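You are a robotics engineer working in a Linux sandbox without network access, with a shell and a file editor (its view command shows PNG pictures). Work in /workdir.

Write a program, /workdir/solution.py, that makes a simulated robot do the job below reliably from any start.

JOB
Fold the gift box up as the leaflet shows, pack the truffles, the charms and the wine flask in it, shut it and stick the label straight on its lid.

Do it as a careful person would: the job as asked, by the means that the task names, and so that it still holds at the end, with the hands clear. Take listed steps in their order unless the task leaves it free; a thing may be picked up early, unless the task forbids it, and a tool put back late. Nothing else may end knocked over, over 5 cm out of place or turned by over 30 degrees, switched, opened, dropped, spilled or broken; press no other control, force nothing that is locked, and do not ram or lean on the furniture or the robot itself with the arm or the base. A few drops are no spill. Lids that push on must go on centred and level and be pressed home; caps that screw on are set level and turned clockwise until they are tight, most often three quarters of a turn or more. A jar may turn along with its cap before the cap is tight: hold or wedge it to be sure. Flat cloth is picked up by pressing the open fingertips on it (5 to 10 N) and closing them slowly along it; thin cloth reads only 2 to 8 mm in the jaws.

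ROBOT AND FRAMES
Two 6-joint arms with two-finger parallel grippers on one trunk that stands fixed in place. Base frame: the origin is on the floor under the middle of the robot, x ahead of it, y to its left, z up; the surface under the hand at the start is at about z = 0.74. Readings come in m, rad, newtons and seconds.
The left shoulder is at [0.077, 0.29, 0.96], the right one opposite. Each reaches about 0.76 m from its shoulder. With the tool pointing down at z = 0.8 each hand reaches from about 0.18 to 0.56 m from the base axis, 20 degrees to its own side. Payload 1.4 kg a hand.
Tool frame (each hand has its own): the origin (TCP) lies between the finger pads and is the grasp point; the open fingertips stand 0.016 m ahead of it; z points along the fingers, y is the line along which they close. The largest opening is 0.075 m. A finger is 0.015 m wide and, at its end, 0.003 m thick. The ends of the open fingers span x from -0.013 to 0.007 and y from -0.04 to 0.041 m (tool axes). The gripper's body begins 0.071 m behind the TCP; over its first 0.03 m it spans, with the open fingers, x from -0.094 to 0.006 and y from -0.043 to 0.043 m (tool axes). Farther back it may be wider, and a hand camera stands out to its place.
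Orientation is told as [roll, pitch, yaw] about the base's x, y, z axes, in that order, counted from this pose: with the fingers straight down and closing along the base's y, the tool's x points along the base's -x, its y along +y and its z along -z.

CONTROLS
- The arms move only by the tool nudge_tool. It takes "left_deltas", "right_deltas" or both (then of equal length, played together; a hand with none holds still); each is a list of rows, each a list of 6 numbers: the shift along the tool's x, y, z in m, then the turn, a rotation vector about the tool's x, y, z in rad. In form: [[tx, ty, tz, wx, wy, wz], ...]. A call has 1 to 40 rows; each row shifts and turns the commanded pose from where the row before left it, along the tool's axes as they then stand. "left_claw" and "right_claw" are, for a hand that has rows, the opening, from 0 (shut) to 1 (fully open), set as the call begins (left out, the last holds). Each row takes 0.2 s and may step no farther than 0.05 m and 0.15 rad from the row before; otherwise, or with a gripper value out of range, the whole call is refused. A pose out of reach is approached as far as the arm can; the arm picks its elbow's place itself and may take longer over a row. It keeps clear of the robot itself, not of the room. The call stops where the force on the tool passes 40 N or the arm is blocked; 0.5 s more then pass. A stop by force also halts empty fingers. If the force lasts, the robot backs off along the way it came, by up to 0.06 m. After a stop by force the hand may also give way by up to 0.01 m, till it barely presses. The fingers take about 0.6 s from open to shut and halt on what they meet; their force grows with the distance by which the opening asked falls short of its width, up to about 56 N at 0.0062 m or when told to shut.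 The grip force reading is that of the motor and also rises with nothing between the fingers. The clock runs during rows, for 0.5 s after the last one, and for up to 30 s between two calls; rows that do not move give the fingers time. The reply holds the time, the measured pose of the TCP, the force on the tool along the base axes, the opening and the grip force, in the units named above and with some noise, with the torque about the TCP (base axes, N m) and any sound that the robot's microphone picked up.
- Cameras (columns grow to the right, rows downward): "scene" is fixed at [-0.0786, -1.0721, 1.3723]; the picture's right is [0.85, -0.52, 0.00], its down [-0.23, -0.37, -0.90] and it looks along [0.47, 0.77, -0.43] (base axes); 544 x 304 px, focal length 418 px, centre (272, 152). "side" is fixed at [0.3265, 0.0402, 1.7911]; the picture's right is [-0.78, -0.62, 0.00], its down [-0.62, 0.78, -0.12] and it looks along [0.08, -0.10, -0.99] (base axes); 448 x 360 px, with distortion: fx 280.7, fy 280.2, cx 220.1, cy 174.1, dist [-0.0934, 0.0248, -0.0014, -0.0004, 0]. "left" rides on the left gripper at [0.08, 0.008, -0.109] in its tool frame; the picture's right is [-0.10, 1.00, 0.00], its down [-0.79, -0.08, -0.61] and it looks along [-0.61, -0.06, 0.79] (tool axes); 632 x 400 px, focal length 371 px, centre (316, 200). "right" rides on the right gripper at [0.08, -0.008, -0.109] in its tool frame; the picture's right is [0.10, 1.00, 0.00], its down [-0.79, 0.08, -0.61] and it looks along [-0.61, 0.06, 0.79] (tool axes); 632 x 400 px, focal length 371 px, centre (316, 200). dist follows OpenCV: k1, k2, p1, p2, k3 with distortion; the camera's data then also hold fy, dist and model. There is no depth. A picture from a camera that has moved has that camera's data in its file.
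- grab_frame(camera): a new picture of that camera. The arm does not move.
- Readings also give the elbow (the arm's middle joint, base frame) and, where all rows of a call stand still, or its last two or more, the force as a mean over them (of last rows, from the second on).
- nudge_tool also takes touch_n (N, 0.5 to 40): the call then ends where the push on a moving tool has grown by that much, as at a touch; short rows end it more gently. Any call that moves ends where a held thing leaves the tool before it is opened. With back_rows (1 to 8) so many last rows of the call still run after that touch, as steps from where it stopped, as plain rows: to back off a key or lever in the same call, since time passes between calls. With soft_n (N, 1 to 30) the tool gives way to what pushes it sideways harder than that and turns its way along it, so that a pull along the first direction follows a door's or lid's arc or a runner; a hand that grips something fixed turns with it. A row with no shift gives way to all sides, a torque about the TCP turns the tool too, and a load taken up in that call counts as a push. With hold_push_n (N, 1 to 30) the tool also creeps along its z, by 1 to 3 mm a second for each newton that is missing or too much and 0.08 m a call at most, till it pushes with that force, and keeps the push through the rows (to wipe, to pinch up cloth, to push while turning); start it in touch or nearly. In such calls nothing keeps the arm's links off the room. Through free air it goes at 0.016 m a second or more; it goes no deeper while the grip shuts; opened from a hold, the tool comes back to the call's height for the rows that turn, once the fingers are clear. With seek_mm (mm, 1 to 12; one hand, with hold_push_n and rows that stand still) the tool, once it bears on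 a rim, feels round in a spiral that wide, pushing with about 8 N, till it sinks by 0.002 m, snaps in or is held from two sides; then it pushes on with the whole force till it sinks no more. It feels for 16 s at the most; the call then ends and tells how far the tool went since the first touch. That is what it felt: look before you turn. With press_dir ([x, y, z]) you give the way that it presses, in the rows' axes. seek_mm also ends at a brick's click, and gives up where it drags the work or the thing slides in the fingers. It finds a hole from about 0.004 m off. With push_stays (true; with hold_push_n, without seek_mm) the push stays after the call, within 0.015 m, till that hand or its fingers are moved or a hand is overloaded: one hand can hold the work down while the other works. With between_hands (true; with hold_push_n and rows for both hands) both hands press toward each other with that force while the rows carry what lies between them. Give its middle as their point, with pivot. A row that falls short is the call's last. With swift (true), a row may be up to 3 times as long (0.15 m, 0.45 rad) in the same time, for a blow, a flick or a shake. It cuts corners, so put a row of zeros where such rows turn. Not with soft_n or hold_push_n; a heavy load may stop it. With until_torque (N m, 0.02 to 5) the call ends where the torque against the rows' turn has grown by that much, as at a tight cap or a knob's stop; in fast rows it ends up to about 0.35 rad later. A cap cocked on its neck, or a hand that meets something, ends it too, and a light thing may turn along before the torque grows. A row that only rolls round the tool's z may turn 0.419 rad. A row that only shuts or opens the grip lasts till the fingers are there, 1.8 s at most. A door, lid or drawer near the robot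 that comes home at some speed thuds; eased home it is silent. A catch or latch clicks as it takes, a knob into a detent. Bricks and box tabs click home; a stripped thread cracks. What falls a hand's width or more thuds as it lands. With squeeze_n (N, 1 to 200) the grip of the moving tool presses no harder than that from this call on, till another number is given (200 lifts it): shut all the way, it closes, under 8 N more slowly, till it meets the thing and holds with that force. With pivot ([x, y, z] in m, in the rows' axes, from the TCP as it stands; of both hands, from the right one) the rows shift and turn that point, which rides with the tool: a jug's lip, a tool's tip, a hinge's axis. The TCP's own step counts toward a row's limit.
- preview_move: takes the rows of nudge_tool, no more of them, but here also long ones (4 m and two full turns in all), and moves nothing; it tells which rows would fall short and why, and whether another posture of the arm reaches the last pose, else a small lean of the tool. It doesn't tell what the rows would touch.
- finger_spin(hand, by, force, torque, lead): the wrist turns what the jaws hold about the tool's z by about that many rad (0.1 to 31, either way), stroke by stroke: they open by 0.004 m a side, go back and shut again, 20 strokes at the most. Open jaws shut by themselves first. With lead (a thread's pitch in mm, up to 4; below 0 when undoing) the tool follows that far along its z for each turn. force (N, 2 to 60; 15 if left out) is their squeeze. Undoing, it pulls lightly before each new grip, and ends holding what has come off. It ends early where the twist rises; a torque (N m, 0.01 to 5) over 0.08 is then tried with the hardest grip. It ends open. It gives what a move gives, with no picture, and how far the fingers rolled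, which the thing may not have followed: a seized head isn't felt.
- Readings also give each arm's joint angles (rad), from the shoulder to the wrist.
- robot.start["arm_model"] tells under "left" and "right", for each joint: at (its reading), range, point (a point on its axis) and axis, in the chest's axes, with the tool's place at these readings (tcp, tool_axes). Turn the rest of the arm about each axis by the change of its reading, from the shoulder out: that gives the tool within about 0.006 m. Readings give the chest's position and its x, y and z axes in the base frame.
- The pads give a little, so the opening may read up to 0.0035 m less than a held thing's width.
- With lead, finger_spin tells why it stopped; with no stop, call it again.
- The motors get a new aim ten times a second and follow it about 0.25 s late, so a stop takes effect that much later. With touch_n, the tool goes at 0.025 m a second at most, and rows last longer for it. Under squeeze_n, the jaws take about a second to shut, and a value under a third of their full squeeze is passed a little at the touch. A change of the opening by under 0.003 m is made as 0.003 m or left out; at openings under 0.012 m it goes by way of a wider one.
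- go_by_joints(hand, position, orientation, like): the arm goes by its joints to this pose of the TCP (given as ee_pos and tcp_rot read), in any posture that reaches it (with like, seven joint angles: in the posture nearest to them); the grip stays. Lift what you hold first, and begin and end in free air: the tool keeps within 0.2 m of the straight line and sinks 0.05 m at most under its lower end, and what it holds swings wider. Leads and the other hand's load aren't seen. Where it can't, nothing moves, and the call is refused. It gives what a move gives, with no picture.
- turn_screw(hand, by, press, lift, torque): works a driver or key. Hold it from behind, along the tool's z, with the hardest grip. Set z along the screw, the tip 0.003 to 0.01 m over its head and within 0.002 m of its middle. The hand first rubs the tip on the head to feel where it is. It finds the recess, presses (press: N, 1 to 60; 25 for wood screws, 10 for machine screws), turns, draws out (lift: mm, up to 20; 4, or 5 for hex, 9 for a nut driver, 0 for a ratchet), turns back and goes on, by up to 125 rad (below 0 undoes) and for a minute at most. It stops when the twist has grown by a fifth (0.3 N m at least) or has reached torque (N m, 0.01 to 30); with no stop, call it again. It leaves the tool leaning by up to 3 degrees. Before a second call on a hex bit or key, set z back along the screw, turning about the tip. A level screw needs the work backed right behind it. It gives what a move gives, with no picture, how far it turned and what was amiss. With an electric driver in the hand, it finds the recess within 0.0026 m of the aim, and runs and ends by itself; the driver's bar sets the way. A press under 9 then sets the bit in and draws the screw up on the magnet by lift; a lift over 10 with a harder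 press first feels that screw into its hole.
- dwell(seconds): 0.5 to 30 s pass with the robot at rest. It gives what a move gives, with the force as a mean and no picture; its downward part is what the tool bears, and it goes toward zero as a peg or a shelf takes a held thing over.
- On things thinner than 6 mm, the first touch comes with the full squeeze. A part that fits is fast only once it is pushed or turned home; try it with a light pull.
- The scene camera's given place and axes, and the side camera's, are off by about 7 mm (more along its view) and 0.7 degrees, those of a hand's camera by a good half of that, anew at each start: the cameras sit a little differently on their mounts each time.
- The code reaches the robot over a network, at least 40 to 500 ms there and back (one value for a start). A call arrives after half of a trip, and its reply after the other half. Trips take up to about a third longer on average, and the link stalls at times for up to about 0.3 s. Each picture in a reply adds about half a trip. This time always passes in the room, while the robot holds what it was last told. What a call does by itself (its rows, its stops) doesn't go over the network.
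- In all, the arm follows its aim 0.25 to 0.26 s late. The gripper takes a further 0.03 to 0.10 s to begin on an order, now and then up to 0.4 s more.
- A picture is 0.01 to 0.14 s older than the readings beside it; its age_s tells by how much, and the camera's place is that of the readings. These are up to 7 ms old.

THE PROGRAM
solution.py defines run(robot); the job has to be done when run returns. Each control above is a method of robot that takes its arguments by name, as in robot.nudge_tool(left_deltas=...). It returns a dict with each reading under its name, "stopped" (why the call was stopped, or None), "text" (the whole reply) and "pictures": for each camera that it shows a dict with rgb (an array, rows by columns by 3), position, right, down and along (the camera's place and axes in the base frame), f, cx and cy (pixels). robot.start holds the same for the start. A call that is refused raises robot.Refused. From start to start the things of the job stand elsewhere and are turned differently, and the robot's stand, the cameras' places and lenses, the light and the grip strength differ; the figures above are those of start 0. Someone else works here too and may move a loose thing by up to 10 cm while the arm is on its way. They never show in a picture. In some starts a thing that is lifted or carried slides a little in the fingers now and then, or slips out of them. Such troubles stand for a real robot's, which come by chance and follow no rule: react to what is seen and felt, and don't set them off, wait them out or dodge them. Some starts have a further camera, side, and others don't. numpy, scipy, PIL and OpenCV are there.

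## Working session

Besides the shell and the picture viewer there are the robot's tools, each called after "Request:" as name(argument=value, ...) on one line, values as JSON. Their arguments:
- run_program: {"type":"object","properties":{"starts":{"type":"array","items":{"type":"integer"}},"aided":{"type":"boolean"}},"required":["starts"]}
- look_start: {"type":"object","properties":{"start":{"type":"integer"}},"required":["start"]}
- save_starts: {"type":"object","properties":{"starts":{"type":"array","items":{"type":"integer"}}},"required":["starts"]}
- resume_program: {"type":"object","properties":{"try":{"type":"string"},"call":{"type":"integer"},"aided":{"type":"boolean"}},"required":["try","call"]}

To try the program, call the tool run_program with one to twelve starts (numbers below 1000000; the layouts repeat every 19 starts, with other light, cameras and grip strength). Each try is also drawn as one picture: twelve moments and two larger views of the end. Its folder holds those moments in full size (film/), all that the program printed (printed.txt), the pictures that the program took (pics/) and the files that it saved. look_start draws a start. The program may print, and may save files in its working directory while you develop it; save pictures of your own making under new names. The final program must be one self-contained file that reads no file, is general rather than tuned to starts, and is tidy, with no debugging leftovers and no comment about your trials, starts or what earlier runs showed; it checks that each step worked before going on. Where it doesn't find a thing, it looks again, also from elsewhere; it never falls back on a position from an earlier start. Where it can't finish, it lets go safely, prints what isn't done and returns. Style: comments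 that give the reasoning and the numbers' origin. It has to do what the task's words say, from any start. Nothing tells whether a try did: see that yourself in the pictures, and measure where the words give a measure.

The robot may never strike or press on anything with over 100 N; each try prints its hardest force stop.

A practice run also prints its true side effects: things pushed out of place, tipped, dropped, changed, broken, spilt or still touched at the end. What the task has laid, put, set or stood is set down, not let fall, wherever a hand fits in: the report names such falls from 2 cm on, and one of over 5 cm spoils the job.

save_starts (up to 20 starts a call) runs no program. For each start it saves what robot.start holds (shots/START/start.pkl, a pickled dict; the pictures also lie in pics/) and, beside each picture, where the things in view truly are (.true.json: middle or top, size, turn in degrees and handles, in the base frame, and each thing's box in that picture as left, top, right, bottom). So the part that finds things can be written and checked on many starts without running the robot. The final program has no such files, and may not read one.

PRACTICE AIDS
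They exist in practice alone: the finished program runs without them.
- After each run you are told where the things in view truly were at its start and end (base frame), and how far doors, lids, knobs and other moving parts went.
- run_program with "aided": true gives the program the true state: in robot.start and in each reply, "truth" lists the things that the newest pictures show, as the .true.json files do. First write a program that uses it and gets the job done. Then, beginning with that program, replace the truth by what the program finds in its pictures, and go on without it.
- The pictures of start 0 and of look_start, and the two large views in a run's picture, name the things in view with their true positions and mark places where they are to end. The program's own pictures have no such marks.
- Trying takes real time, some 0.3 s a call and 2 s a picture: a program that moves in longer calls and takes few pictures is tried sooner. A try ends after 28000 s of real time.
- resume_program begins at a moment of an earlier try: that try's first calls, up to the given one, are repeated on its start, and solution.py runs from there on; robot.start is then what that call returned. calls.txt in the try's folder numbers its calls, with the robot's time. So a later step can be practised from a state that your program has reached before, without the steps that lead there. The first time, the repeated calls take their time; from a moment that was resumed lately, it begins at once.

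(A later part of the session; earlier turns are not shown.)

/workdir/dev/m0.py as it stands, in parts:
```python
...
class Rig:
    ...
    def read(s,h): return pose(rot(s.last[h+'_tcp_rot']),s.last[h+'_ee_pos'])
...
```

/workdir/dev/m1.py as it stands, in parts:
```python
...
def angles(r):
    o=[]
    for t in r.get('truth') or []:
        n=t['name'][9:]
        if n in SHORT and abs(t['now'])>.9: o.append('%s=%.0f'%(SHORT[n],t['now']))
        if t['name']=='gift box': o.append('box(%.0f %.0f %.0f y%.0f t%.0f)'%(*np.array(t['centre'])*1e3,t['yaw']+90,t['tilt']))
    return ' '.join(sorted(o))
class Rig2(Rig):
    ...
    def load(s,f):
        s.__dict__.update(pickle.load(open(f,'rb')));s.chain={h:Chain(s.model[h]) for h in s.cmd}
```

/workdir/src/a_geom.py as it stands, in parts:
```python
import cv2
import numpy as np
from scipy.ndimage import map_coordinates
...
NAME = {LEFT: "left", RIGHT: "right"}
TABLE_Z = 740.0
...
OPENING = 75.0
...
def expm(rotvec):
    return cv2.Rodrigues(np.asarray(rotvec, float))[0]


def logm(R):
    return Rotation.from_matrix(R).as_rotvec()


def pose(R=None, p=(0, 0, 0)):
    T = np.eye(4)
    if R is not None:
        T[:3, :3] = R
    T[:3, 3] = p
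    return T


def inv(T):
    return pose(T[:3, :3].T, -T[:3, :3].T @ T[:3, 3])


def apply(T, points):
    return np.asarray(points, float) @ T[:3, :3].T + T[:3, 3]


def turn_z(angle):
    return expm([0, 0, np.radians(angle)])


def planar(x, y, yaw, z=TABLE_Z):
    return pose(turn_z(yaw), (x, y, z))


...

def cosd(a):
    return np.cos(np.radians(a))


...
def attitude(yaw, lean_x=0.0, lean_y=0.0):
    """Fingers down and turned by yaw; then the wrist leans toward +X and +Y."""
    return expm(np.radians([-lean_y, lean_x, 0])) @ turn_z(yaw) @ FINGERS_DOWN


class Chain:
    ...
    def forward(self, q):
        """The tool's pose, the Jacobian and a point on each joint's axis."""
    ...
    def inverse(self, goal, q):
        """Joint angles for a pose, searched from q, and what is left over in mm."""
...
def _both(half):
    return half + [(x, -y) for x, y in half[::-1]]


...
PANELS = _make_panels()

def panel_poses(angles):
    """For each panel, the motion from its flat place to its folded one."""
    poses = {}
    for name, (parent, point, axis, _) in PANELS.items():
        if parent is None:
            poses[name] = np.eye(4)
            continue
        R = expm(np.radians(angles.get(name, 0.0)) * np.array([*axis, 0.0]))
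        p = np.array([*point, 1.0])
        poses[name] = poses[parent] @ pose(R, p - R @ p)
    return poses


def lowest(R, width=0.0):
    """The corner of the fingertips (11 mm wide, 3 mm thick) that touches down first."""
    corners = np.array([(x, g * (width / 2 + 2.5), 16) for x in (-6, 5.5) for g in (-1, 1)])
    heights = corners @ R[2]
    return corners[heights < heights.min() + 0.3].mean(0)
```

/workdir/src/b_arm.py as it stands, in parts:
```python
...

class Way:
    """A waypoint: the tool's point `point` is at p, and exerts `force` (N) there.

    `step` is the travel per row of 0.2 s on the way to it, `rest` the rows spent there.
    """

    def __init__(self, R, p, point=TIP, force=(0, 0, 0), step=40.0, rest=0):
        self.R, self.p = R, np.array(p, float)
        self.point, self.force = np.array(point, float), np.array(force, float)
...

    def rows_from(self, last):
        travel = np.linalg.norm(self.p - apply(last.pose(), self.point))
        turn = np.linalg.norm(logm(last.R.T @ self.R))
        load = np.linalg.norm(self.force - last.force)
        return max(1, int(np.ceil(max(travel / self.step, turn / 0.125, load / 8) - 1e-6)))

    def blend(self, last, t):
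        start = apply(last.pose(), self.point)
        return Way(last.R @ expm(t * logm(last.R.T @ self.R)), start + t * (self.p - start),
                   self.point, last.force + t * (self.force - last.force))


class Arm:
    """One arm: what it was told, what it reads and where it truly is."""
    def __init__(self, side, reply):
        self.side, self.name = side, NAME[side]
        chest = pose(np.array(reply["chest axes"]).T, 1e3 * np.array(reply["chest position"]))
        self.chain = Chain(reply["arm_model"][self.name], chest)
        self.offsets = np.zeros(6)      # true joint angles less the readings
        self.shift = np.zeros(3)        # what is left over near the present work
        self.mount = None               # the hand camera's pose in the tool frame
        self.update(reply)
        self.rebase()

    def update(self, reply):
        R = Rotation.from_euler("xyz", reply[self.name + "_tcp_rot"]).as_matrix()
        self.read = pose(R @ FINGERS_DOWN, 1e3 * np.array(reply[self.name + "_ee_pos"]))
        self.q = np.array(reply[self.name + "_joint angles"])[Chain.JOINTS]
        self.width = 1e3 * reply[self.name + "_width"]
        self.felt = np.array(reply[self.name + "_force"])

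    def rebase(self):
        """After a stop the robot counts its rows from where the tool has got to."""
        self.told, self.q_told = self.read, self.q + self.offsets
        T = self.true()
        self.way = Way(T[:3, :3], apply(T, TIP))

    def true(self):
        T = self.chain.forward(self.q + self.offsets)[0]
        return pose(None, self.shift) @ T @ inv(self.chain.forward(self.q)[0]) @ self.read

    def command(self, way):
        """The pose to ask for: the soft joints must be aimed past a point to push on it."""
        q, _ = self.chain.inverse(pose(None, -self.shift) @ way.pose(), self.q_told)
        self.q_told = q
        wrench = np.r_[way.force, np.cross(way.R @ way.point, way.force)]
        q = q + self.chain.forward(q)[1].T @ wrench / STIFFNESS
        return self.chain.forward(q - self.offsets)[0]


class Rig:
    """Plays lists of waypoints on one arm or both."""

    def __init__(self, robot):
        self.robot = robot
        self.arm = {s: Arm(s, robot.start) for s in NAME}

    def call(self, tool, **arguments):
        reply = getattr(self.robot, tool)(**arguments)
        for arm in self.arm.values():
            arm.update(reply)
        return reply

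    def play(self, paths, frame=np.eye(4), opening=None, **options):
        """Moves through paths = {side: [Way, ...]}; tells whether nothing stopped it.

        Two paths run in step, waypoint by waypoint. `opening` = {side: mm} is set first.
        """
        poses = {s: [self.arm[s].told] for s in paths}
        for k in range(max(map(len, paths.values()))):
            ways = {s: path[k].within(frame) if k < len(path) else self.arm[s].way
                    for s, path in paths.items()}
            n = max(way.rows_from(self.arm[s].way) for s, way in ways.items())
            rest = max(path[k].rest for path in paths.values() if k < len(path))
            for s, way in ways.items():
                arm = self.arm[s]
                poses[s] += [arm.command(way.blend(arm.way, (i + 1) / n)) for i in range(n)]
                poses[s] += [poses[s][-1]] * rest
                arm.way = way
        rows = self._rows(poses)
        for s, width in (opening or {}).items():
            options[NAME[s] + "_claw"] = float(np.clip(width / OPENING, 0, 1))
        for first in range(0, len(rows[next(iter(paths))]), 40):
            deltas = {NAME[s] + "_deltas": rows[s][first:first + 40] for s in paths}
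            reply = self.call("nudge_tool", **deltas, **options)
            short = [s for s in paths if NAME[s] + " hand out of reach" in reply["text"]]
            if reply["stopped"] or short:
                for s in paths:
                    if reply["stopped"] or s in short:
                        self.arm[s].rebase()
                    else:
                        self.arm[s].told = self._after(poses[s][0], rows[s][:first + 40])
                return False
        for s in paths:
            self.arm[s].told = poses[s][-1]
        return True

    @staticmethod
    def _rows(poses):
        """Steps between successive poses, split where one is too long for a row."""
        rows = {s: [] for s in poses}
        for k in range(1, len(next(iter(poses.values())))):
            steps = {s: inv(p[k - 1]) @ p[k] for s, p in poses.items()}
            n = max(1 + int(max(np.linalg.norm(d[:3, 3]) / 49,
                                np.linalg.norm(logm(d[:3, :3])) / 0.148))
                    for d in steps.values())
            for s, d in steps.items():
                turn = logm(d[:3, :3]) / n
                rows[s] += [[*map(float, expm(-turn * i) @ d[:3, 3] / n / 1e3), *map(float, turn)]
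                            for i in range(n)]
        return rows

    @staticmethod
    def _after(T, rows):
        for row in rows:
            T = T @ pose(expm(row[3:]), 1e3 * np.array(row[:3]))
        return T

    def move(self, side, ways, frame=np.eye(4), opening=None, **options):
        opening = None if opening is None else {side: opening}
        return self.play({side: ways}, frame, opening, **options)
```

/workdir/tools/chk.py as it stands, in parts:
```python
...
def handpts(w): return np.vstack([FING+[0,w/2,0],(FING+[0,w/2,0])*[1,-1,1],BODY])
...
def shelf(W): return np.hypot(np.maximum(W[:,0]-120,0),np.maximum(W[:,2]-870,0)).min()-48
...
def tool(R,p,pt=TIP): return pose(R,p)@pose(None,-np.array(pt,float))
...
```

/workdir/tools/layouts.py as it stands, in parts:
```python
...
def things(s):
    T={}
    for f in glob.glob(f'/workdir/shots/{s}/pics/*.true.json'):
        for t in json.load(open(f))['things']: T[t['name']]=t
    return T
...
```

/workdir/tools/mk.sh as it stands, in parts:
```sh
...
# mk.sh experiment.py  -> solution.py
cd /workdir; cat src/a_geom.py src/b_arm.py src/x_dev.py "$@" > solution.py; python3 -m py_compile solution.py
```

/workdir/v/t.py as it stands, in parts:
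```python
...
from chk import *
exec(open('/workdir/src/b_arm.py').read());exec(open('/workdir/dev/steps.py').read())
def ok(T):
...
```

View /workdir/v/m.png

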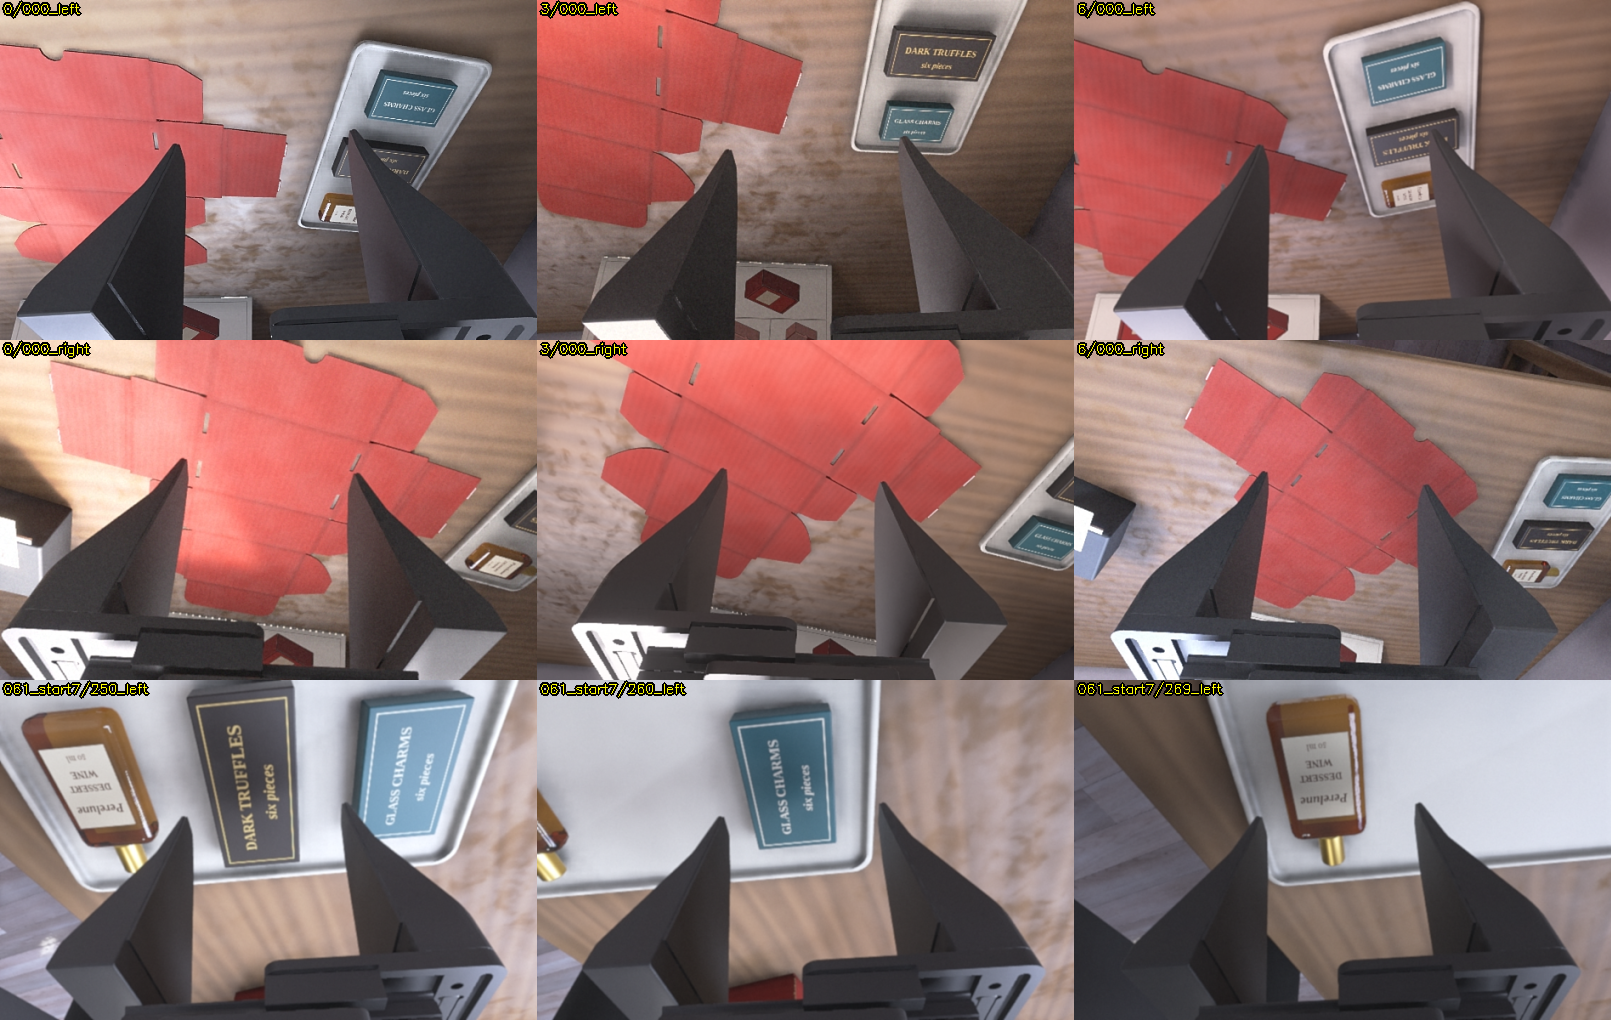

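View /workdir/v/a.png

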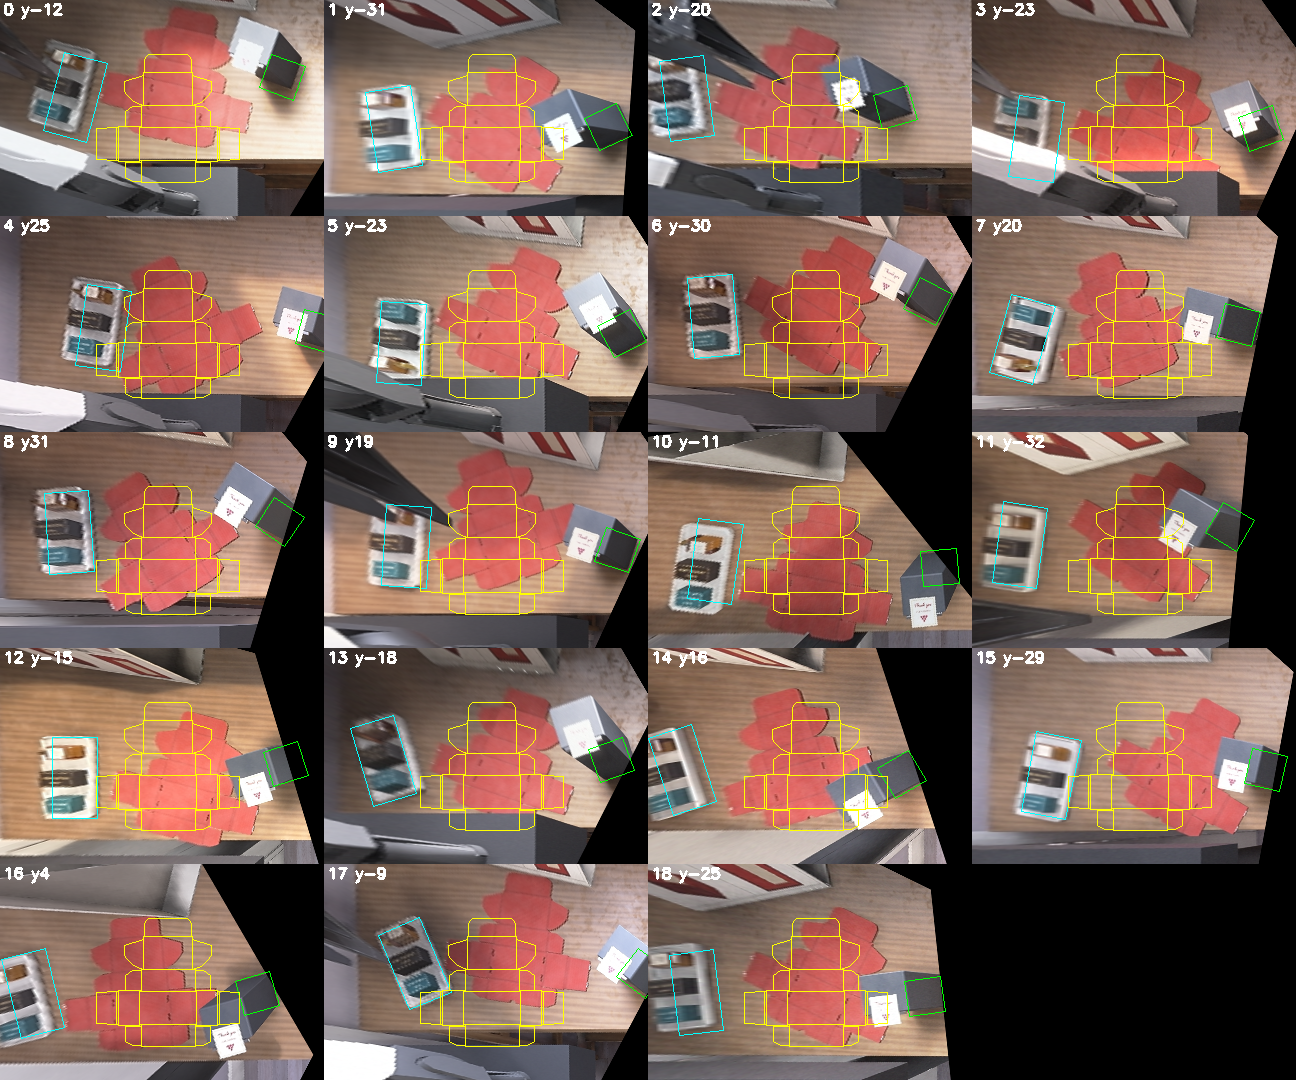

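```bash
cd /workdir && cat runs/0[3-7]*/dbg.txt | grep '!!' | sed -E 's/[0-9]+(\.[0-9]+)?/N/g' | cut -c1-200 | sort | uniq -c | sort -rn | head -14; grep -h -m1 'held thing' runs/0[5-7]*/dbg.txt | head -2; head -c 600 runs/072_start7/calls.txt; ls runs/072_start7; python3 - <<'E'
import sys;sys.path.insert(0,'tools')
from layouts import *
for k in range(19):
    b=things(k)['gift box'];B=planar(b['centre'][0]*1e3,b['centre'][1]*1e3,b['yaw']+90);o=[]
    for s in(1,-1):
        w=40;pad=(0,-s*w/2,16)
        o.append([round(shelf(apply(B@tool(attitude(-90*s,-l,0),(-134,s*Y,0),pad),handpts(w)))) for l,Y in((4,48),(17,48),(10,62))])
    print(k,round(b['centre'][0]*1e3),b['yaw']+90,o)
E
```

```text
     12    !! stopped in row N (left hand): the force on the tool passed its limit at N N (the readings are from after the stop); the commanded pose is now the measured one
      7    !! heard: click, click
      5    !! stopped in row N (left hand): the held thing left the tool; the commanded pose is now the measured one
      2    !! the left forearm leant on something, up to N N
      2    !! stopped in row N (right hand): the force on the tool passed its limit at N N (the readings are from after the stop); the commanded pose is now the measured one
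      2    !! left hand out of reach, approached as far as the arm can: row N (row N: the arm would meet the other arm; short by N m and N rad)
      1    !! right hand out of reach, approached as far as the arm can: row N (row N: the arm would meet the other arm; short by N m and N rad)
      1    !! left hand out of reach, approached as far as the arm can: row N (row N: the arm would meet the robot's body; short by N m and N rad)
   !! stopped in row 3 (left hand): the held thing left the tool; the commanded pose is now the measured one
   !! stopped in row 3 (left hand): the held thing left the tool; the commanded pose is now the measured one
1 2.1 s nudge_tool
2 4.9 s nudge_tool
3 5.1 s grab_frame
4 7.3 s nudge_tool
5 7.5 s grab_frame
6 9.9 s nudge_tool
7 10.1 s grab_frame
8 13.3 s nudge_tool
9 13.5 s grab_frame
10 15.8 s nudge_tool
11 18.9 s nudge_tool
12 19.1 s grab_frame
13 21.4 s nudge_tool
14 21.6 s grab_frame
15 23.8 s nudge_tool
16 24.0 s grab_frame
17 27.2 s nudge_tool
18 27.4 s grab_frame
19 30.7 s nudge_tool
20 35.5 s nudge_tool
21 37.4 s nudge_tool
22 38.6 s nudge_tool
23 40.0 s nudge_tool
24 41.7 s nudge_tool
25 43.2 s nudge_tool
26 45.7 s nudge_tool
27 47.6 s nudge_tool
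28 49.1 s nudge_tool
29 50.8 s nudge_tool
30 52.calls.txt
dbg.txt
film
film.png
pics
printed.txt
s23.pkl
s24.pkl
solution.py
0 431 -12.0 [[87, 68, 81], [85, 57, 71]]
1 324 -31.0 [[-13, -30, -14], [-44, -48, -48]]
2 384 -20.0 [[41, 22, 37], [28, -2, 10]]
3 290 -23.0 [[-48, -48, -48], [-48, -48, -48]]
4 351 25.0 [[-11, -39, -30], [10, -9, 7]]
5 393 -23.0 [[51, 32, 48], [33, 4, 14]]
6 442 -30.0 [[104, 87, 103], [74, 47, 55]]
7 383 20.0 [[27, -3, 9], [40, 21, 35]]
8 369 31.0 [[1, -26, -19], [32, 14, 31]]
9 432 19.0 [[78, 47, 59], [88, 69, 84]]
10 268 -11.0 [[-48, -48, -48], [-48, -48, -48]]
11 414 -32.0 [[78, 61, 77], [45, 18, 25]]
12 280 -15.0 [[-48, -48, -48], [-48, -48, -48]]
13 362 -18.0 [[18, -1, 14], [10, -21, -8]]
14 362 16.0 [[13, -18, -5], [18, -2, 12]]
15 344 -29.0 [[6, -12, 4], [-23, -48, -41]]
16 325 4.0 [[-17, -37, -28], [-16, -36, -25]]
17 463 -9.0 [[120, 100, 113], [118, 95, 106]]
18 342 -25.0 [[1, -17, -2], [-20, -48, -39]]
```

```bash
cd /workdir && cat > v/t1.py <<'E'
import sys;sys.path.insert(0,'tools')
from layouts import *
def red(rgb):
    f=cv2.GaussianBlur(rgb.astype('f4'),(0,0),.7);return (f[...,0]+f[...,2]-2*f[...,1])/(f.sum(2)+30)
def red2(rgb):
    f=cv2.GaussianBlur(rgb.astype('f4'),(0,0),.7);return (f[...,0]+f[...,2]-2*f[...,1]-2*np.maximum(f[...,2]-f[...,1]-.15*(f[...,0]-f[...,1]),0))/(f.sum(2)+30)
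ims=[]
for k in range(19):
    d=pickle.load(open(f'shots/{k}/start.pkl','rb'));o=[]
    for c in('scene','right'):
        r=red2(d['pictures'][c]['rgb']);m=r>.13;n,l,st,_=cv2.connectedComponentsWithStats(m.astype('u1'));b=l==st[1:,4].argmax()+1
        i=cv2.erode(b.astype('u1'),np.ones((5,5)))>0;e=(cv2.dilate(b.astype('u1'),np.ones((25,25)))>0)&~(cv2.dilate(b.astype('u1'),np.ones((7,7)))>0)
        o.append('%s in %.2f %.2f out %.2f %.2f'%(c,*np.percentile(r[i],(5,50)),*np.percentile(r[e],(50,95))))
        if k in(0,3,6,7,9,17): ims.append(cv2.resize(np.clip(r*800+30,0,255).astype('u1'),(474,300)))
    print(k,*o)
cv2.imwrite('v/a.png',np.vstack([np.hstack(ims[i:i+4]) for i in range(0,12,4)]))
E
python3 v/t1.py
```

```text
0 scene in 0.16 0.23 out 0.01 0.11 right in 0.16 0.24 out 0.03 0.12
1 scene in 0.20 0.22 out 0.01 0.02 right in 0.21 0.23 out 0.02 0.08
2 scene in 0.23 0.24 out 0.01 0.02 right in 0.22 0.24 out 0.01 0.03
3 scene in 0.22 0.27 out 0.03 0.04 right in 0.22 0.26 out 0.04 0.05
4 scene in 0.25 0.26 out 0.03 0.04 right in 0.23 0.25 out 0.02 0.03
5 scene in 0.21 0.23 out 0.00 0.02 right in 0.24 0.27 out 0.04 0.07
6 scene in 0.25 0.27 out 0.05 0.05 right in 0.23 0.25 out 0.03 0.04
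7 scene in 0.23 0.25 out 0.03 0.04 right in 0.23 0.25 out 0.02 0.04
8 scene in 0.24 0.26 out 0.04 0.05 right in 0.23 0.25 out 0.03 0.04
9 scene in 0.22 0.25 out 0.03 0.03 right in 0.21 0.25 out 0.00 0.02
10 scene in 0.23 0.25 out 0.02 0.03 right in 0.24 0.26 out 0.03 0.09
11 scene in 0.23 0.25 out 0.03 0.04 right in 0.23 0.25 out 0.02 0.03
12 scene in 0.20 0.22 out 0.01 0.02 right in 0.19 0.21 out 0.01 0.07
13 scene in 0.20 0.24 out 0.01 0.03 right in 0.20 0.23 out 0.01 0.04
14 scene in 0.23 0.25 out 0.03 0.03 right in 0.23 0.25 out 0.03 0.03
15 scene in 0.23 0.25 out 0.03 0.03 right in 0.24 0.26 out 0.03 0.06
16 scene in 0.24 0.26 out 0.03 0.03 right in 0.25 0.27 out 0.04 0.05
17 scene in 0.24 0.25 out 0.03 0.04 right in 0.24 0.26 out 0.03 0.05
18 scene in 0.22 0.24 out 0.02 0.03 right in 0.23 0.26 out 0.03 0.05
```

View /workdir/v/a.png

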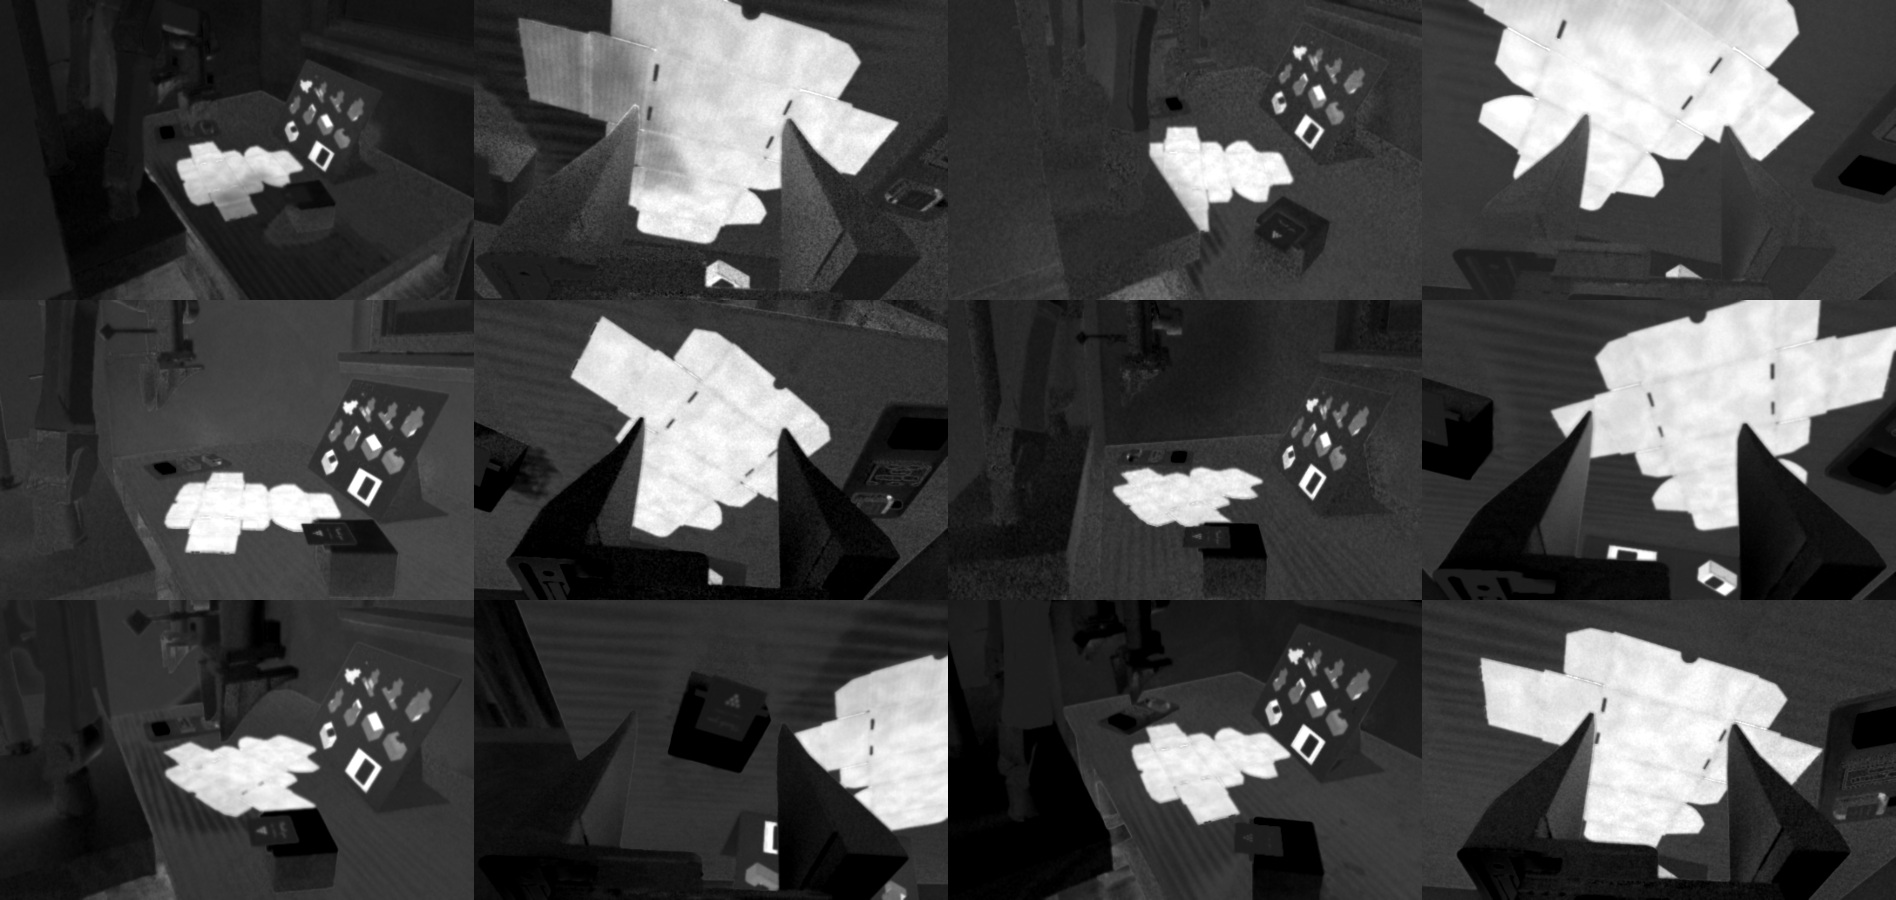

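```bash
cd /workdir && mkdir -p old && cp -r src old/src_v1 && python3 - <<'E'
s=open('src/a_geom.py').read()
s=s.replace('''def panel_poses(angles):
    """For each panel, the motion from its flat place to its folded one."""
    poses = {}
    for name, (parent, point, axis, _) in PANELS.items():''','''def panel_poses(angles, panels=PANELS):
    """For each panel, the motion from its flat place to its folded one."""
    poses = {}
    for name, (parent, point, axis, _) in panels.items():''')
s=s.replace("import cv2\n","import itertools\nimport re\n\nimport cv2\n")
s=s.replace('''def cosd(a):''','''def about(point, rotvec_deg):
    """A turn about an axis through `point`."""
    R = expm(np.radians(rotvec_deg))
    return pose(R, point - R @ np.asarray(point, float))


def corners(xs, ys, zs):
    return np.array(list(itertools.product(xs, ys, zs)), float)


def cosd(a):''')
s=s.replace('''        R = expm(np.radians(angles.get(name, 0.0)) * np.array([*axis, 0.0]))
        p = np.array([*point, 1.0])
        poses[name] = poses[parent] @ pose(R, p - R @ p)
''','''        turn = angles.get(name, 0.0) * np.array([*axis, 0.0])
        poses[name] = poses[parent] @ about((*point, 1.0), turn)
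''')
s=s.replace('''    corners = np.array([(x, g * (width / 2 + 2.5), 16) for x in (-6, 5.5) for g in (-1, 1)])
    heights = corners @ R[2]
    return corners[heights < heights.min() + 0.3].mean(0)''','''    tips = corners((-6, 5.5), (-width / 2 - 2.5, width / 2 + 2.5), [16])
    heights = tips @ R[2]
    return tips[heights < heights.min() + 0.3].mean(0)''')
open('src/a_geom.py','w').write(s)

s=open('src/b_arm.py').read()
s=s.replace('''class Way:''','''class Trouble(Exception):
    """A step did not go as it should."""


class Way:''')
s=s.replace('''    def rows_from(self, last):''','''    def but(self, by=(0, 0, 0), back=0.0, **changes):
        """The same waypoint, shifted, or drawn back along the fingers."""
        way = Way(self.R, self.p + by - back * self.R[:, 2], self.point, self.force, self.step)
        for name, value in changes.items():
            setattr(way, name, np.array(value, float) if name == "force" else value)
        return way

    def rows_from(self, last):''')
s=s.replace('''    def command(self, way):''','''    def correct(self, by):
        """The tool has been found to lie `by` from where it was thought to be."""
        self.shift = self.shift + by
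        self.way = self.way.but(by)

    def reaches(self, ways, frame, margin=5.0):
        """Whether all the waypoints can be had, with some degrees to spare in each joint."""
        q = self.chain.at
        for way in ways:
            q, miss = self.chain.inverse(frame @ way.pose(), q)
            reading = q - self.offsets
            spare = np.minimum(reading - self.chain.range[:, 0], self.chain.range[:, 1] - reading)
            if miss > 0.5 or np.degrees(spare.min()) < margin:
                return False
        return True

    def command(self, way):''')
a=s.index('class Rig:');b=s.index('    @staticmethod\n    def _rows')
s=s[:a]+'''class Rig:
    """Plays lists of waypoints on one arm or both."""

    def __init__(self, robot):
        self.robot = robot
        self.arm = {s: Arm(s, robot.start) for s in NAME}
        self.clicks = 0

    def call(self, tool, **arguments):
        reply = getattr(self.robot, tool)(**arguments)
        for arm in self.arm.values():
            arm.update(reply)
        for line in reply["text"].splitlines():
            self.clicks += line.count("click") if line.startswith("heard") else 0
        return reply

    def play(self, paths, opening=None, **options):
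        """Moves through paths = {side: [Way, ...]}, given in the base frame.

        Two paths run in step, waypoint by waypoint. `opening` = {side: mm} is set first.
        Gives why the move ended early, or None.
        """
        poses = {s: [self.arm[s].told] for s in paths}
        for k in range(max(map(len, paths.values()))):
            ways = {s: path[min(k, len(path) - 1)] for s, path in paths.items()}
            n = max(way.rows_from(self.arm[s].way) for s, way in ways.items())
            rest = max(path[k].rest for path in paths.values() if k < len(path))
            for s, way in ways.items():
                arm = self.arm[s]
                poses[s] += [arm.command(way.blend(arm.way, (i + 1) / n)) for i in range(n)]
                poses[s] += [poses[s][-1]] * rest
                arm.way = way
        for s, width in (opening or {}).items():
            options[NAME[s] + "_claw"] = float(np.clip(width / OPENING, 0, 1))
        return self._send(self._split(poses), options)

    def _send(self, poses, options):
        """Sends the poses in calls of at most 40 rows."""
        done, total, restarts = 0, len(next(iter(poses.values()))), 0
        while done < total:
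            chunk = self._split({s: [self.arm[s].told] + p[done:done + 30]
                                 for s, p in poses.items()})
            chunk = {s: p[:40] for s, p in chunk.items()}
            extra = len(next(iter(chunk.values()))) - min(30, total - done)
            deltas = {NAME[s] + "_deltas": self._rows([self.arm[s].told] + p)
                      for s, p in chunk.items()}
            reply = self.call("nudge_tool", **deltas, **options)
            short = re.findall(r"(left|right) hand out of reach[^\\n]*", reply["text"])
            if not (reply["stopped"] or short):
                for s in poses:
                    self.arm[s].told = chunk[s][-1]
                done += 30
                continue
            why = str(reply["stopped"] or "out of reach")
            if "held thing left" in why and restarts < 4:
                # Card that gives in the jaws is also reported so; the steps check their grips.
                row = re.search(r"stopped in row (\\d+)", reply["text"])
                done += max(0, int(row.group(1)) - 1 - extra) if row else 0
                restarts += 1
                for s in poses:
                    self.arm[s].told = self.arm[s].read
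                continue
            for s in poses:
                if reply["stopped"] or NAME[s] in short:
                    self.arm[s].rebase()
                else:
                    self.arm[s].told = chunk[s][-1]
            return why
        return None

    @staticmethod
    def _split(poses):
        """The poses after the first, with more put in where a step is too long for a row."""
        out = {s: [] for s in poses}
        for k in range(1, len(next(iter(poses.values())))):
            steps = {s: inv(p[k - 1]) @ p[k] for s, p in poses.items()}
            n = max(1 + int(max(np.linalg.norm(d[:3, 3]) / 49,
                                np.linalg.norm(logm(d[:3, :3])) / 0.148))
                    for d in steps.values())
            for s, d in steps.items():
                out[s] += [poses[s][k - 1] @ pose(expm(logm(d[:3, :3]) * t), d[:3, 3] * t)
                           for t in np.arange(1, n + 1) / n]
        return out

    @staticmethod
    def _rows(poses):
        steps = [inv(a) @ b for a, b in zip(poses, poses[1:])]
        return [[*map(float, d[:3, 3] / 1e3), *map(float, logm(d[:3, :3]))] for d in steps]
'''
open('src/b_arm.py','w').write(s)
E
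cat > src/c_vision.py <<'E'


# ---------------------------------------------------------------- seeing

# Each colour test gives about 1 on its thing and 0 or less on what lies around it.
# They use ratios of the channels, so shade and exposure matter little.

def red_card(r, g, b):
    """The card gives 0.24 here, wood 0.03; the last term leaves out the mauve walls."""
    return (r + b - 2 * g - 2 * np.maximum(b - g - 0.15 * (r - g), 0)) / (r + g + b + 30) / 0.24


def hand_hulls(width):
    """Convex pieces that cover a gripper, in its tool frame; the fingers come first."""
    # Sections of a finger: z, x of its sloping side, thickness.
    sections = ((17, -7, 3), (0, -20, 7), (-21, -38, 17), (-41, -64, 26), (-55, -93, 28))
    fingers = [np.array([(x, g * (width / 2 + y), z) for z, slope, thick in sections[k:k + 2]
                         for x in (slope, 6.5) for y in (-0.5, thick)], float)
               for g in (-1, 1) for k in range(len(sections) - 1)]
    return fingers + [corners((-95, 8), (-55, 55), (-54, -101)),        # racks and body
                      corners((-76, -12), (-32, 32), (-100, -230)),     # wrist motors
                      corners((-20, 98), (-26, 26), (-90, -130))]       # camera on its arm


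def robot_hulls(arm):
    """Convex pieces that cover an arm and its hand, in the base frame."""
    hand = [apply(arm.true(), hull) for hull in hand_hulls(arm.width)]
    joints = arm.chain.forward(arm.q + arm.offsets)[2]
    joints = [joints[0] * (1, 1, 0) + (0, 0, 870), *joints[1:5], hand[-2].mean(0)]
    cube = corners(*[(-42, 42)] * 3)
    return hand + [np.vstack([a + cube, b + cube]) for a, b in zip(joints, joints[1:])]


SHELF = corners((-120, 125), (-420, 420), (790, 875))     # the arms stand on it


def camera_pose(picture):
    R = np.array([picture["right"], picture["down"], picture["along"]]).T
    return pose(Rotation.from_matrix(R).as_matrix(), 1e3 * np.array(picture["position"]))


class View:
    """A picture and its camera's pose T, which may be off by `doubt` (mm, degrees).

    `pivot` is the point about which the two doubts are independent.
    """

    def __init__(self, picture, T, pivot, doubt):
        rgb = np.asarray(picture["rgb"])
        self.f = np.array([picture["f"], picture.get("fy", picture["f"])], float)
        self.centre = np.array([picture["cx"], picture["cy"]]) - 0.5
        if picture.get("dist") is not None:
            K = np.array([[self.f[0], 0, self.centre[0]], [0, self.f[1], self.centre[1]], [0, 0, 1]])
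            rgb = cv2.undistort(rgb, K, np.array(picture["dist"], float))
        self.rgb = cv2.GaussianBlur(rgb.astype(np.float32), (0, 0), 0.7)
        self.T, self.pivot, self.doubt = T, np.array(pivot, float), doubt
        self.hidden = np.zeros(rgb.shape[:2], np.uint8)
        self._tested = {}

    def test(self, colour):
        """The picture under a colour test, NaN where something stands in the way."""
        if colour not in self._tested:
            values = colour(*np.moveaxis(self.rgb, 2, 0))
            self._tested[colour] = np.where(self.hidden > 0, np.nan, values)
        return self._tested[colour]

    def pixels(self, local):
        return local[..., :2] / np.maximum(local[..., 2:], 1e-3) * self.f + self.centre

    def project(self, points):
        return self.pixels(apply(inv(self.T), points))

    def paint(self, mask, points):
        """Fills in the convex hull of the points, cut off just before the lens."""
        local = apply(inv(self.T), points)
        seen, behind = local[local[:, 2] >= 15], local[local[:, 2] < 15]
        if len(seen):
            a, b = seen[:, None], behind[None]
            cuts = a + (b - a) * (a[..., 2:] - 15) / (a[..., 2:] - b[..., 2:])
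            uv = self.pixels(np.vstack([seen, cuts.reshape(-1, 3)]))
            cv2.fillConvexPoly(mask, cv2.convexHull(np.round(8 * uv).astype(np.int32)), 1, shift=3)

    def hide(self, hulls, margin):
        mask = np.zeros_like(self.hidden)
        for hull in hulls:
            self.paint(mask, hull)
        self.hidden |= cv2.dilate(mask, np.ones((2 * margin + 1,) * 2, np.uint8))


def sample(image, uv, order=1, outside=np.nan):
    return map_coordinates(image, [uv[..., 1], uv[..., 0]], order=order, cval=outside)


class Thing:
    """Something to find by its silhouette: convex panels, a colour test and a pose.

    A solid is drawn as its panels at several `heights`. Card (heights None) is drawn
    as the face that the camera sees, for its cut edges are not coloured.
    """

    def __init__(self, panels, colour, heights=None, z=TABLE_Z):
        self.panels, self.colour, self.heights = panels, colour, heights
        self.frame, self.angles = planar(0, 0, 0, z), {}
        self.outline, self.rim, self.inside = {}, {}, {}
        for name, (_, _, _, outline) in panels.items():
            points = self.outline[name] = np.c_[outline, np.zeros(len(outline))]
            rim = []
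            for a, b in zip(points, np.roll(points, -1, 0)):
                length = np.linalg.norm(b - a)
                along = (b - a) / length
                out = np.cross(along, (0, 0, 1))
                out *= np.sign(out @ (a - points.mean(0)))
                rim += [(a + u * along, along, out) for u in np.arange(2.5, length - 1, 4)]
            self.rim[name] = np.array(rim)
            low, high = points.min(0), points.max(0)
            counts = np.maximum(np.round(np.sqrt((high - low) / 4)), 1)
            grid = corners(*[l + (h - l) * (np.arange(n) + 0.5) / n
                             for l, h, n in zip(low, high, counts)])
            p, _, out = self.rim[name].transpose(1, 0, 2)
            self.inside[name] = grid[(((grid[:, None] - p) * out).sum(2) < 0).all(1)]

    @classmethod
    def block(cls, size, colour, heights, z):
        x, y = size[0] / 2, size[1] / 2
        return cls({"body": (None, None, None, _both([(-x, y), (x, y)]))}, colour, heights, z)

    def faces(self, view):
        for name, T in panel_poses(self.angles, self.panels).items():
            T = self.frame @ T
            above = apply(inv(T), view.T[:3, 3])[2] > 1
            for z in self.heights or [2.5 if above else -0.5]:
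                yield name, T @ pose(None, (0, 0, z))

    def cover(self, view):
        mask = np.zeros_like(view.hidden)
        for name, T in self.faces(view):
            view.paint(mask, apply(T, self.outline[name]))
        return mask

    def hangs_on(self, name, crease):
        while name is not None and name != crease:
            name = self.panels[name][0]
        return name is not None

    def silhouette(self, view):
        """Points on it: their panels, places, pixels and outward normals in the picture."""
        names, rims = [], []
        for name, T in self.faces(view):
            rim = self.rim[name] @ T[:3, :3].T
            rim[:, 0] += T[:3, 3]
            names += [list(self.panels).index(name)] * len(rim)
            rims.append(rim)
        points, along, out = np.vstack(rims).transpose(1, 0, 2)
        uv = view.project(points)
        normal = (view.project(points + along) - uv)[:, ::-1] * (1, -1)
        normal /= np.linalg.norm(normal, axis=1, keepdims=True) + 1e-9
        normal *= np.sign(((view.project(points + out) - uv) * normal).sum(1))[:, None]
        free = sample(self.cover(view) | view.hidden, uv + 2.5 * normal, 0, 1) == 0
        free &= apply(inv(view.T), points)[:, 2] > 40
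        return np.array(names)[free], points[free], uv[free], normal[free]

    def edges(self, view, reach):
        """For each point of the silhouette, how far out the colour ends, within `reach` px."""
        names, points, uv, normal = self.silhouette(view)
        steps = np.arange(-reach - 2, reach + 2.1)
        profile = sample(view.test(self.colour), uv[:, None] + steps[:, None] * normal[:, None])
        drop = np.nan_to_num(profile[:, :-2] - profile[:, 2:])
        k = 1 + (drop[:, 1:-1] * (1 - 0.5 * np.abs(steps[2:-2]) / reach)).argmax(1)
        before, peak, after = (drop[np.arange(len(k)), k + i] for i in (-1, 0, 1))
        fraction = np.clip(0.5 * (before - after) / np.minimum(before - 2 * peak + after, -1e-6), -1, 1)
        found = peak > 0.15
        return names, points, normal, steps[1:-1][k] + fraction, found

    def fit(self, views, doubt, creases=None, reaches=(24, 16, 10, 6, 4, 3, 3)):
        """Moves the thing, its creases and the cameras till the silhouettes lie on the edges.

        `doubt` is that of its place and turn, `creases` = {name: doubt}. Gives the share
        of the silhouette that then lies on an edge.
        """
        creases = creases or {}
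        sigma = np.array([doubt[0], doubt[0], doubt[1], *creases.values()]
                         + [d for view in views for d in view.doubt for _ in range(3)], float)
        moved = np.zeros(len(sigma))
        for reach in reaches:
            rows, errors, scales = [], [], []
            for k, view in enumerate(views):
                names, points, normal, error, found = self.edges(view, reach)
                J, depth = self._slopes(view, names, points, normal, creases)
                row = np.zeros((len(J), len(sigma)))
                first = 3 + len(creases)
                row[:, :first], row[:, first + 6 * k:first + 6 * k + 6] = J[:, :first], J[:, first:]
                rows.append(row[found])
                errors.append(error[found])
                # Half a pixel from the picture and 0.7 mm from the outline's measures.
                scales.append(np.hypot(0.5, 0.7 * view.f[0] / depth[found]))
            J, error, scale = np.vstack(rows), np.concatenate(errors), np.concatenate(scales)
            step = np.zeros(len(sigma))
            for _ in range(4):
                # Neighbouring points err alike, so five of them count as one.
                slack = np.maximum(reach / 3, scale)
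                weight = 0.2 / slack ** 2 / (1 + ((error - J @ step) / slack) ** 2)
                H = J.T @ (J * weight[:, None]) + np.diag(sigma ** -2.0)
                step = np.linalg.solve(H, J.T @ (weight * error) - moved / sigma ** 2)
            moved += step
            self.frame = pose(None, (*step[:2], 0)) @ self.frame @ pose(turn_z(step[2]))
            for name, turn in zip(creases, step[3:]):
                self.angles[name] = self.angles.get(name, 0.0) + turn
            for view, change in zip(views, step[3 + len(creases):].reshape(-1, 6)):
                view.T = pose(None, change[:3]) @ about(view.pivot, change[3:]) @ view.T
                view.pivot = view.pivot + change[:3]
        self.unsure = np.sqrt(np.diag(np.linalg.inv(H)))[:3 + len(creases)]
        on_edge = np.concatenate([self.edges(view, 3)[4] for view in views])
        return on_edge.mean() if len(on_edge) >= 12 else 0.0

    def _slopes(self, view, names, points, normal, creases):
        """Pixels by which each point moves outward per mm or degree of each unknown."""
        local = apply(inv(view.T), points)
        slope = normal * view.f / local[:, 2:]
        slope = np.c_[slope, -(slope * local[:, :2]).sum(1) / local[:, 2]] @ view.T[:3, :3].T

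        def turning(centre):
            return np.radians(np.cross(points - centre, slope))

        columns = [slope[:, :2], turning(self.frame[:3, 3])[:, 2]]
        poses = panel_poses(self.angles, self.panels)
        for crease in creases:
            parent, point, axis, _ = self.panels[crease]
            T = self.frame @ poses[parent]
            rides = np.array([self.hangs_on(name, crease) for name in self.panels])[names]
            columns.append(rides * (turning(apply(T, (*point, 1))) @ (T[:3, :2] @ axis)))
        return np.column_stack(columns + [-slope, -turning(view.pivot)]), local[:, 2]

    def search(self, views, span, turn, step=10.0):
        """Tries poses all round the present one and keeps that which shows most of the colour.

        For a solid, the colour must also end 8 mm outside it.
        """
        poses = panel_poses(self.angles, self.panels)
        points = np.vstack([apply(poses[name], grid) for name, grid in self.inside.items()])
        weights = np.ones(len(points)) / len(points)
        if self.heights:
            ring = np.vstack([rim[::3, 0] + 8 * rim[::3, 2] for rim in self.rim.values()])
            points = np.vstack([points, ring]) + (0, 0, self.heights[-1])
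            weights = np.r_[weights, -0.5 * np.ones(len(ring)) / len(ring)]
        shifts = corners(*[np.arange(-span, span + 1, step)] * 2, [0])
        votes = [np.nan_to_num(np.clip(2 * view.test(self.colour) - 1, -1, 1)) for view in views]
        best, start = -np.inf, self.frame
        for yaw in np.arange(-turn, turn + 1, 6.0):
            frame = start @ pose(turn_z(yaw))
            placed = apply(frame, points) + shifts[:, None]
            score = sum(sample(vote, view.project(placed), 0, 0) @ weights
                        for view, vote in zip(views, votes))
            if score.max() > best:
                best, self.frame = score.max(), pose(None, shifts[score.argmax()]) @ frame
        return best

    def mismatch(self, views):
        """The area, in cm2, that is coloured in the pictures or in the model but not in both."""
        total = 0.0
        for view in views:
            colour, cover = view.test(self.colour), self.cover(view) > 0
            wrong = (cover & (colour < 0.5)) | (~cover & (colour > 0.5))
            depth = np.linalg.norm(self.frame[:3, 3] - view.T[:3, 3])
            total += wrong.sum() * (depth / view.f[0] / 10) ** 2
        return total

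    def measure(self, views, crease, angles):
        """Sets a crease to that of the angles which fits best; a tie goes to the present one."""
        expected, costs = self.angles.get(crease, 0.0), []
        for angle in angles:
            self.angles[crease] = angle
            costs.append(self.mismatch(views) + 0.03 * abs(angle - expected))
        self.angles[crease] = angles[int(np.argmin(costs))]


def finger_apex(view, guess):
    """The top of a fingertip that stands against red card, near the pixel `guess`."""
    x, y = np.round(guess).astype(int) - 30
    patch = view.rgb[y:y + 60, x:x + 60]
    if red_card(*patch[:8].reshape(-1, 3).T).min() < 0.4:
        return None
    patch = cv2.resize(patch[..., 0], None, fx=4, fy=4, interpolation=cv2.INTER_CUBIC)
    dark, bright = np.percentile(patch[-40:], 12), np.median(patch[:40])
    mask = cv2.morphologyEx((patch < (dark + bright) / 2).astype(np.uint8), cv2.MORPH_OPEN,
                            np.ones((7, 7), np.uint8))
    count, labels = cv2.connectedComponents(mask)
    if bright < 1.5 * dark + 10 or count < 2:
        return None
    rows, columns = np.nonzero(labels == 1 + np.bincount(labels[-8:].ravel(), minlength=count)[1:].argmax())
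    top = rows.min()
    if not 20 < top < 200:
        return None
    middle = columns[(rows > top + 4) & (rows < top + 12)].mean()
    return np.array([x + (middle + 0.5) / 4, y + top / 4]) - 0.5


def camera_place(view, mount, width):
    """Where a hand camera sits in the tool frame, from the two open fingertips, or None."""
    half, rays = width / 2 + 1.75, []
    for g in (-1, 1):
        apex = finger_apex(view, view.pixels(apply(inv(mount), (6, g * half, 15.3))))
        if apex is None:
            return None
        rays.append(mount[:3, :3] @ np.r_[(apex - view.centre) / view.f, 1])
    lengths = np.linalg.lstsq(np.c_[-rays[0], rays[1]], (0, 2 * half, 0), rcond=None)[0]
    place = (6, 0, 15.3) - (rays[0] * lengths[0] + rays[1] * lengths[1]) / 2
    return place if np.linalg.norm(place - mount[:3, 3]) < 14 else None
E
```

```text
(no output)
```

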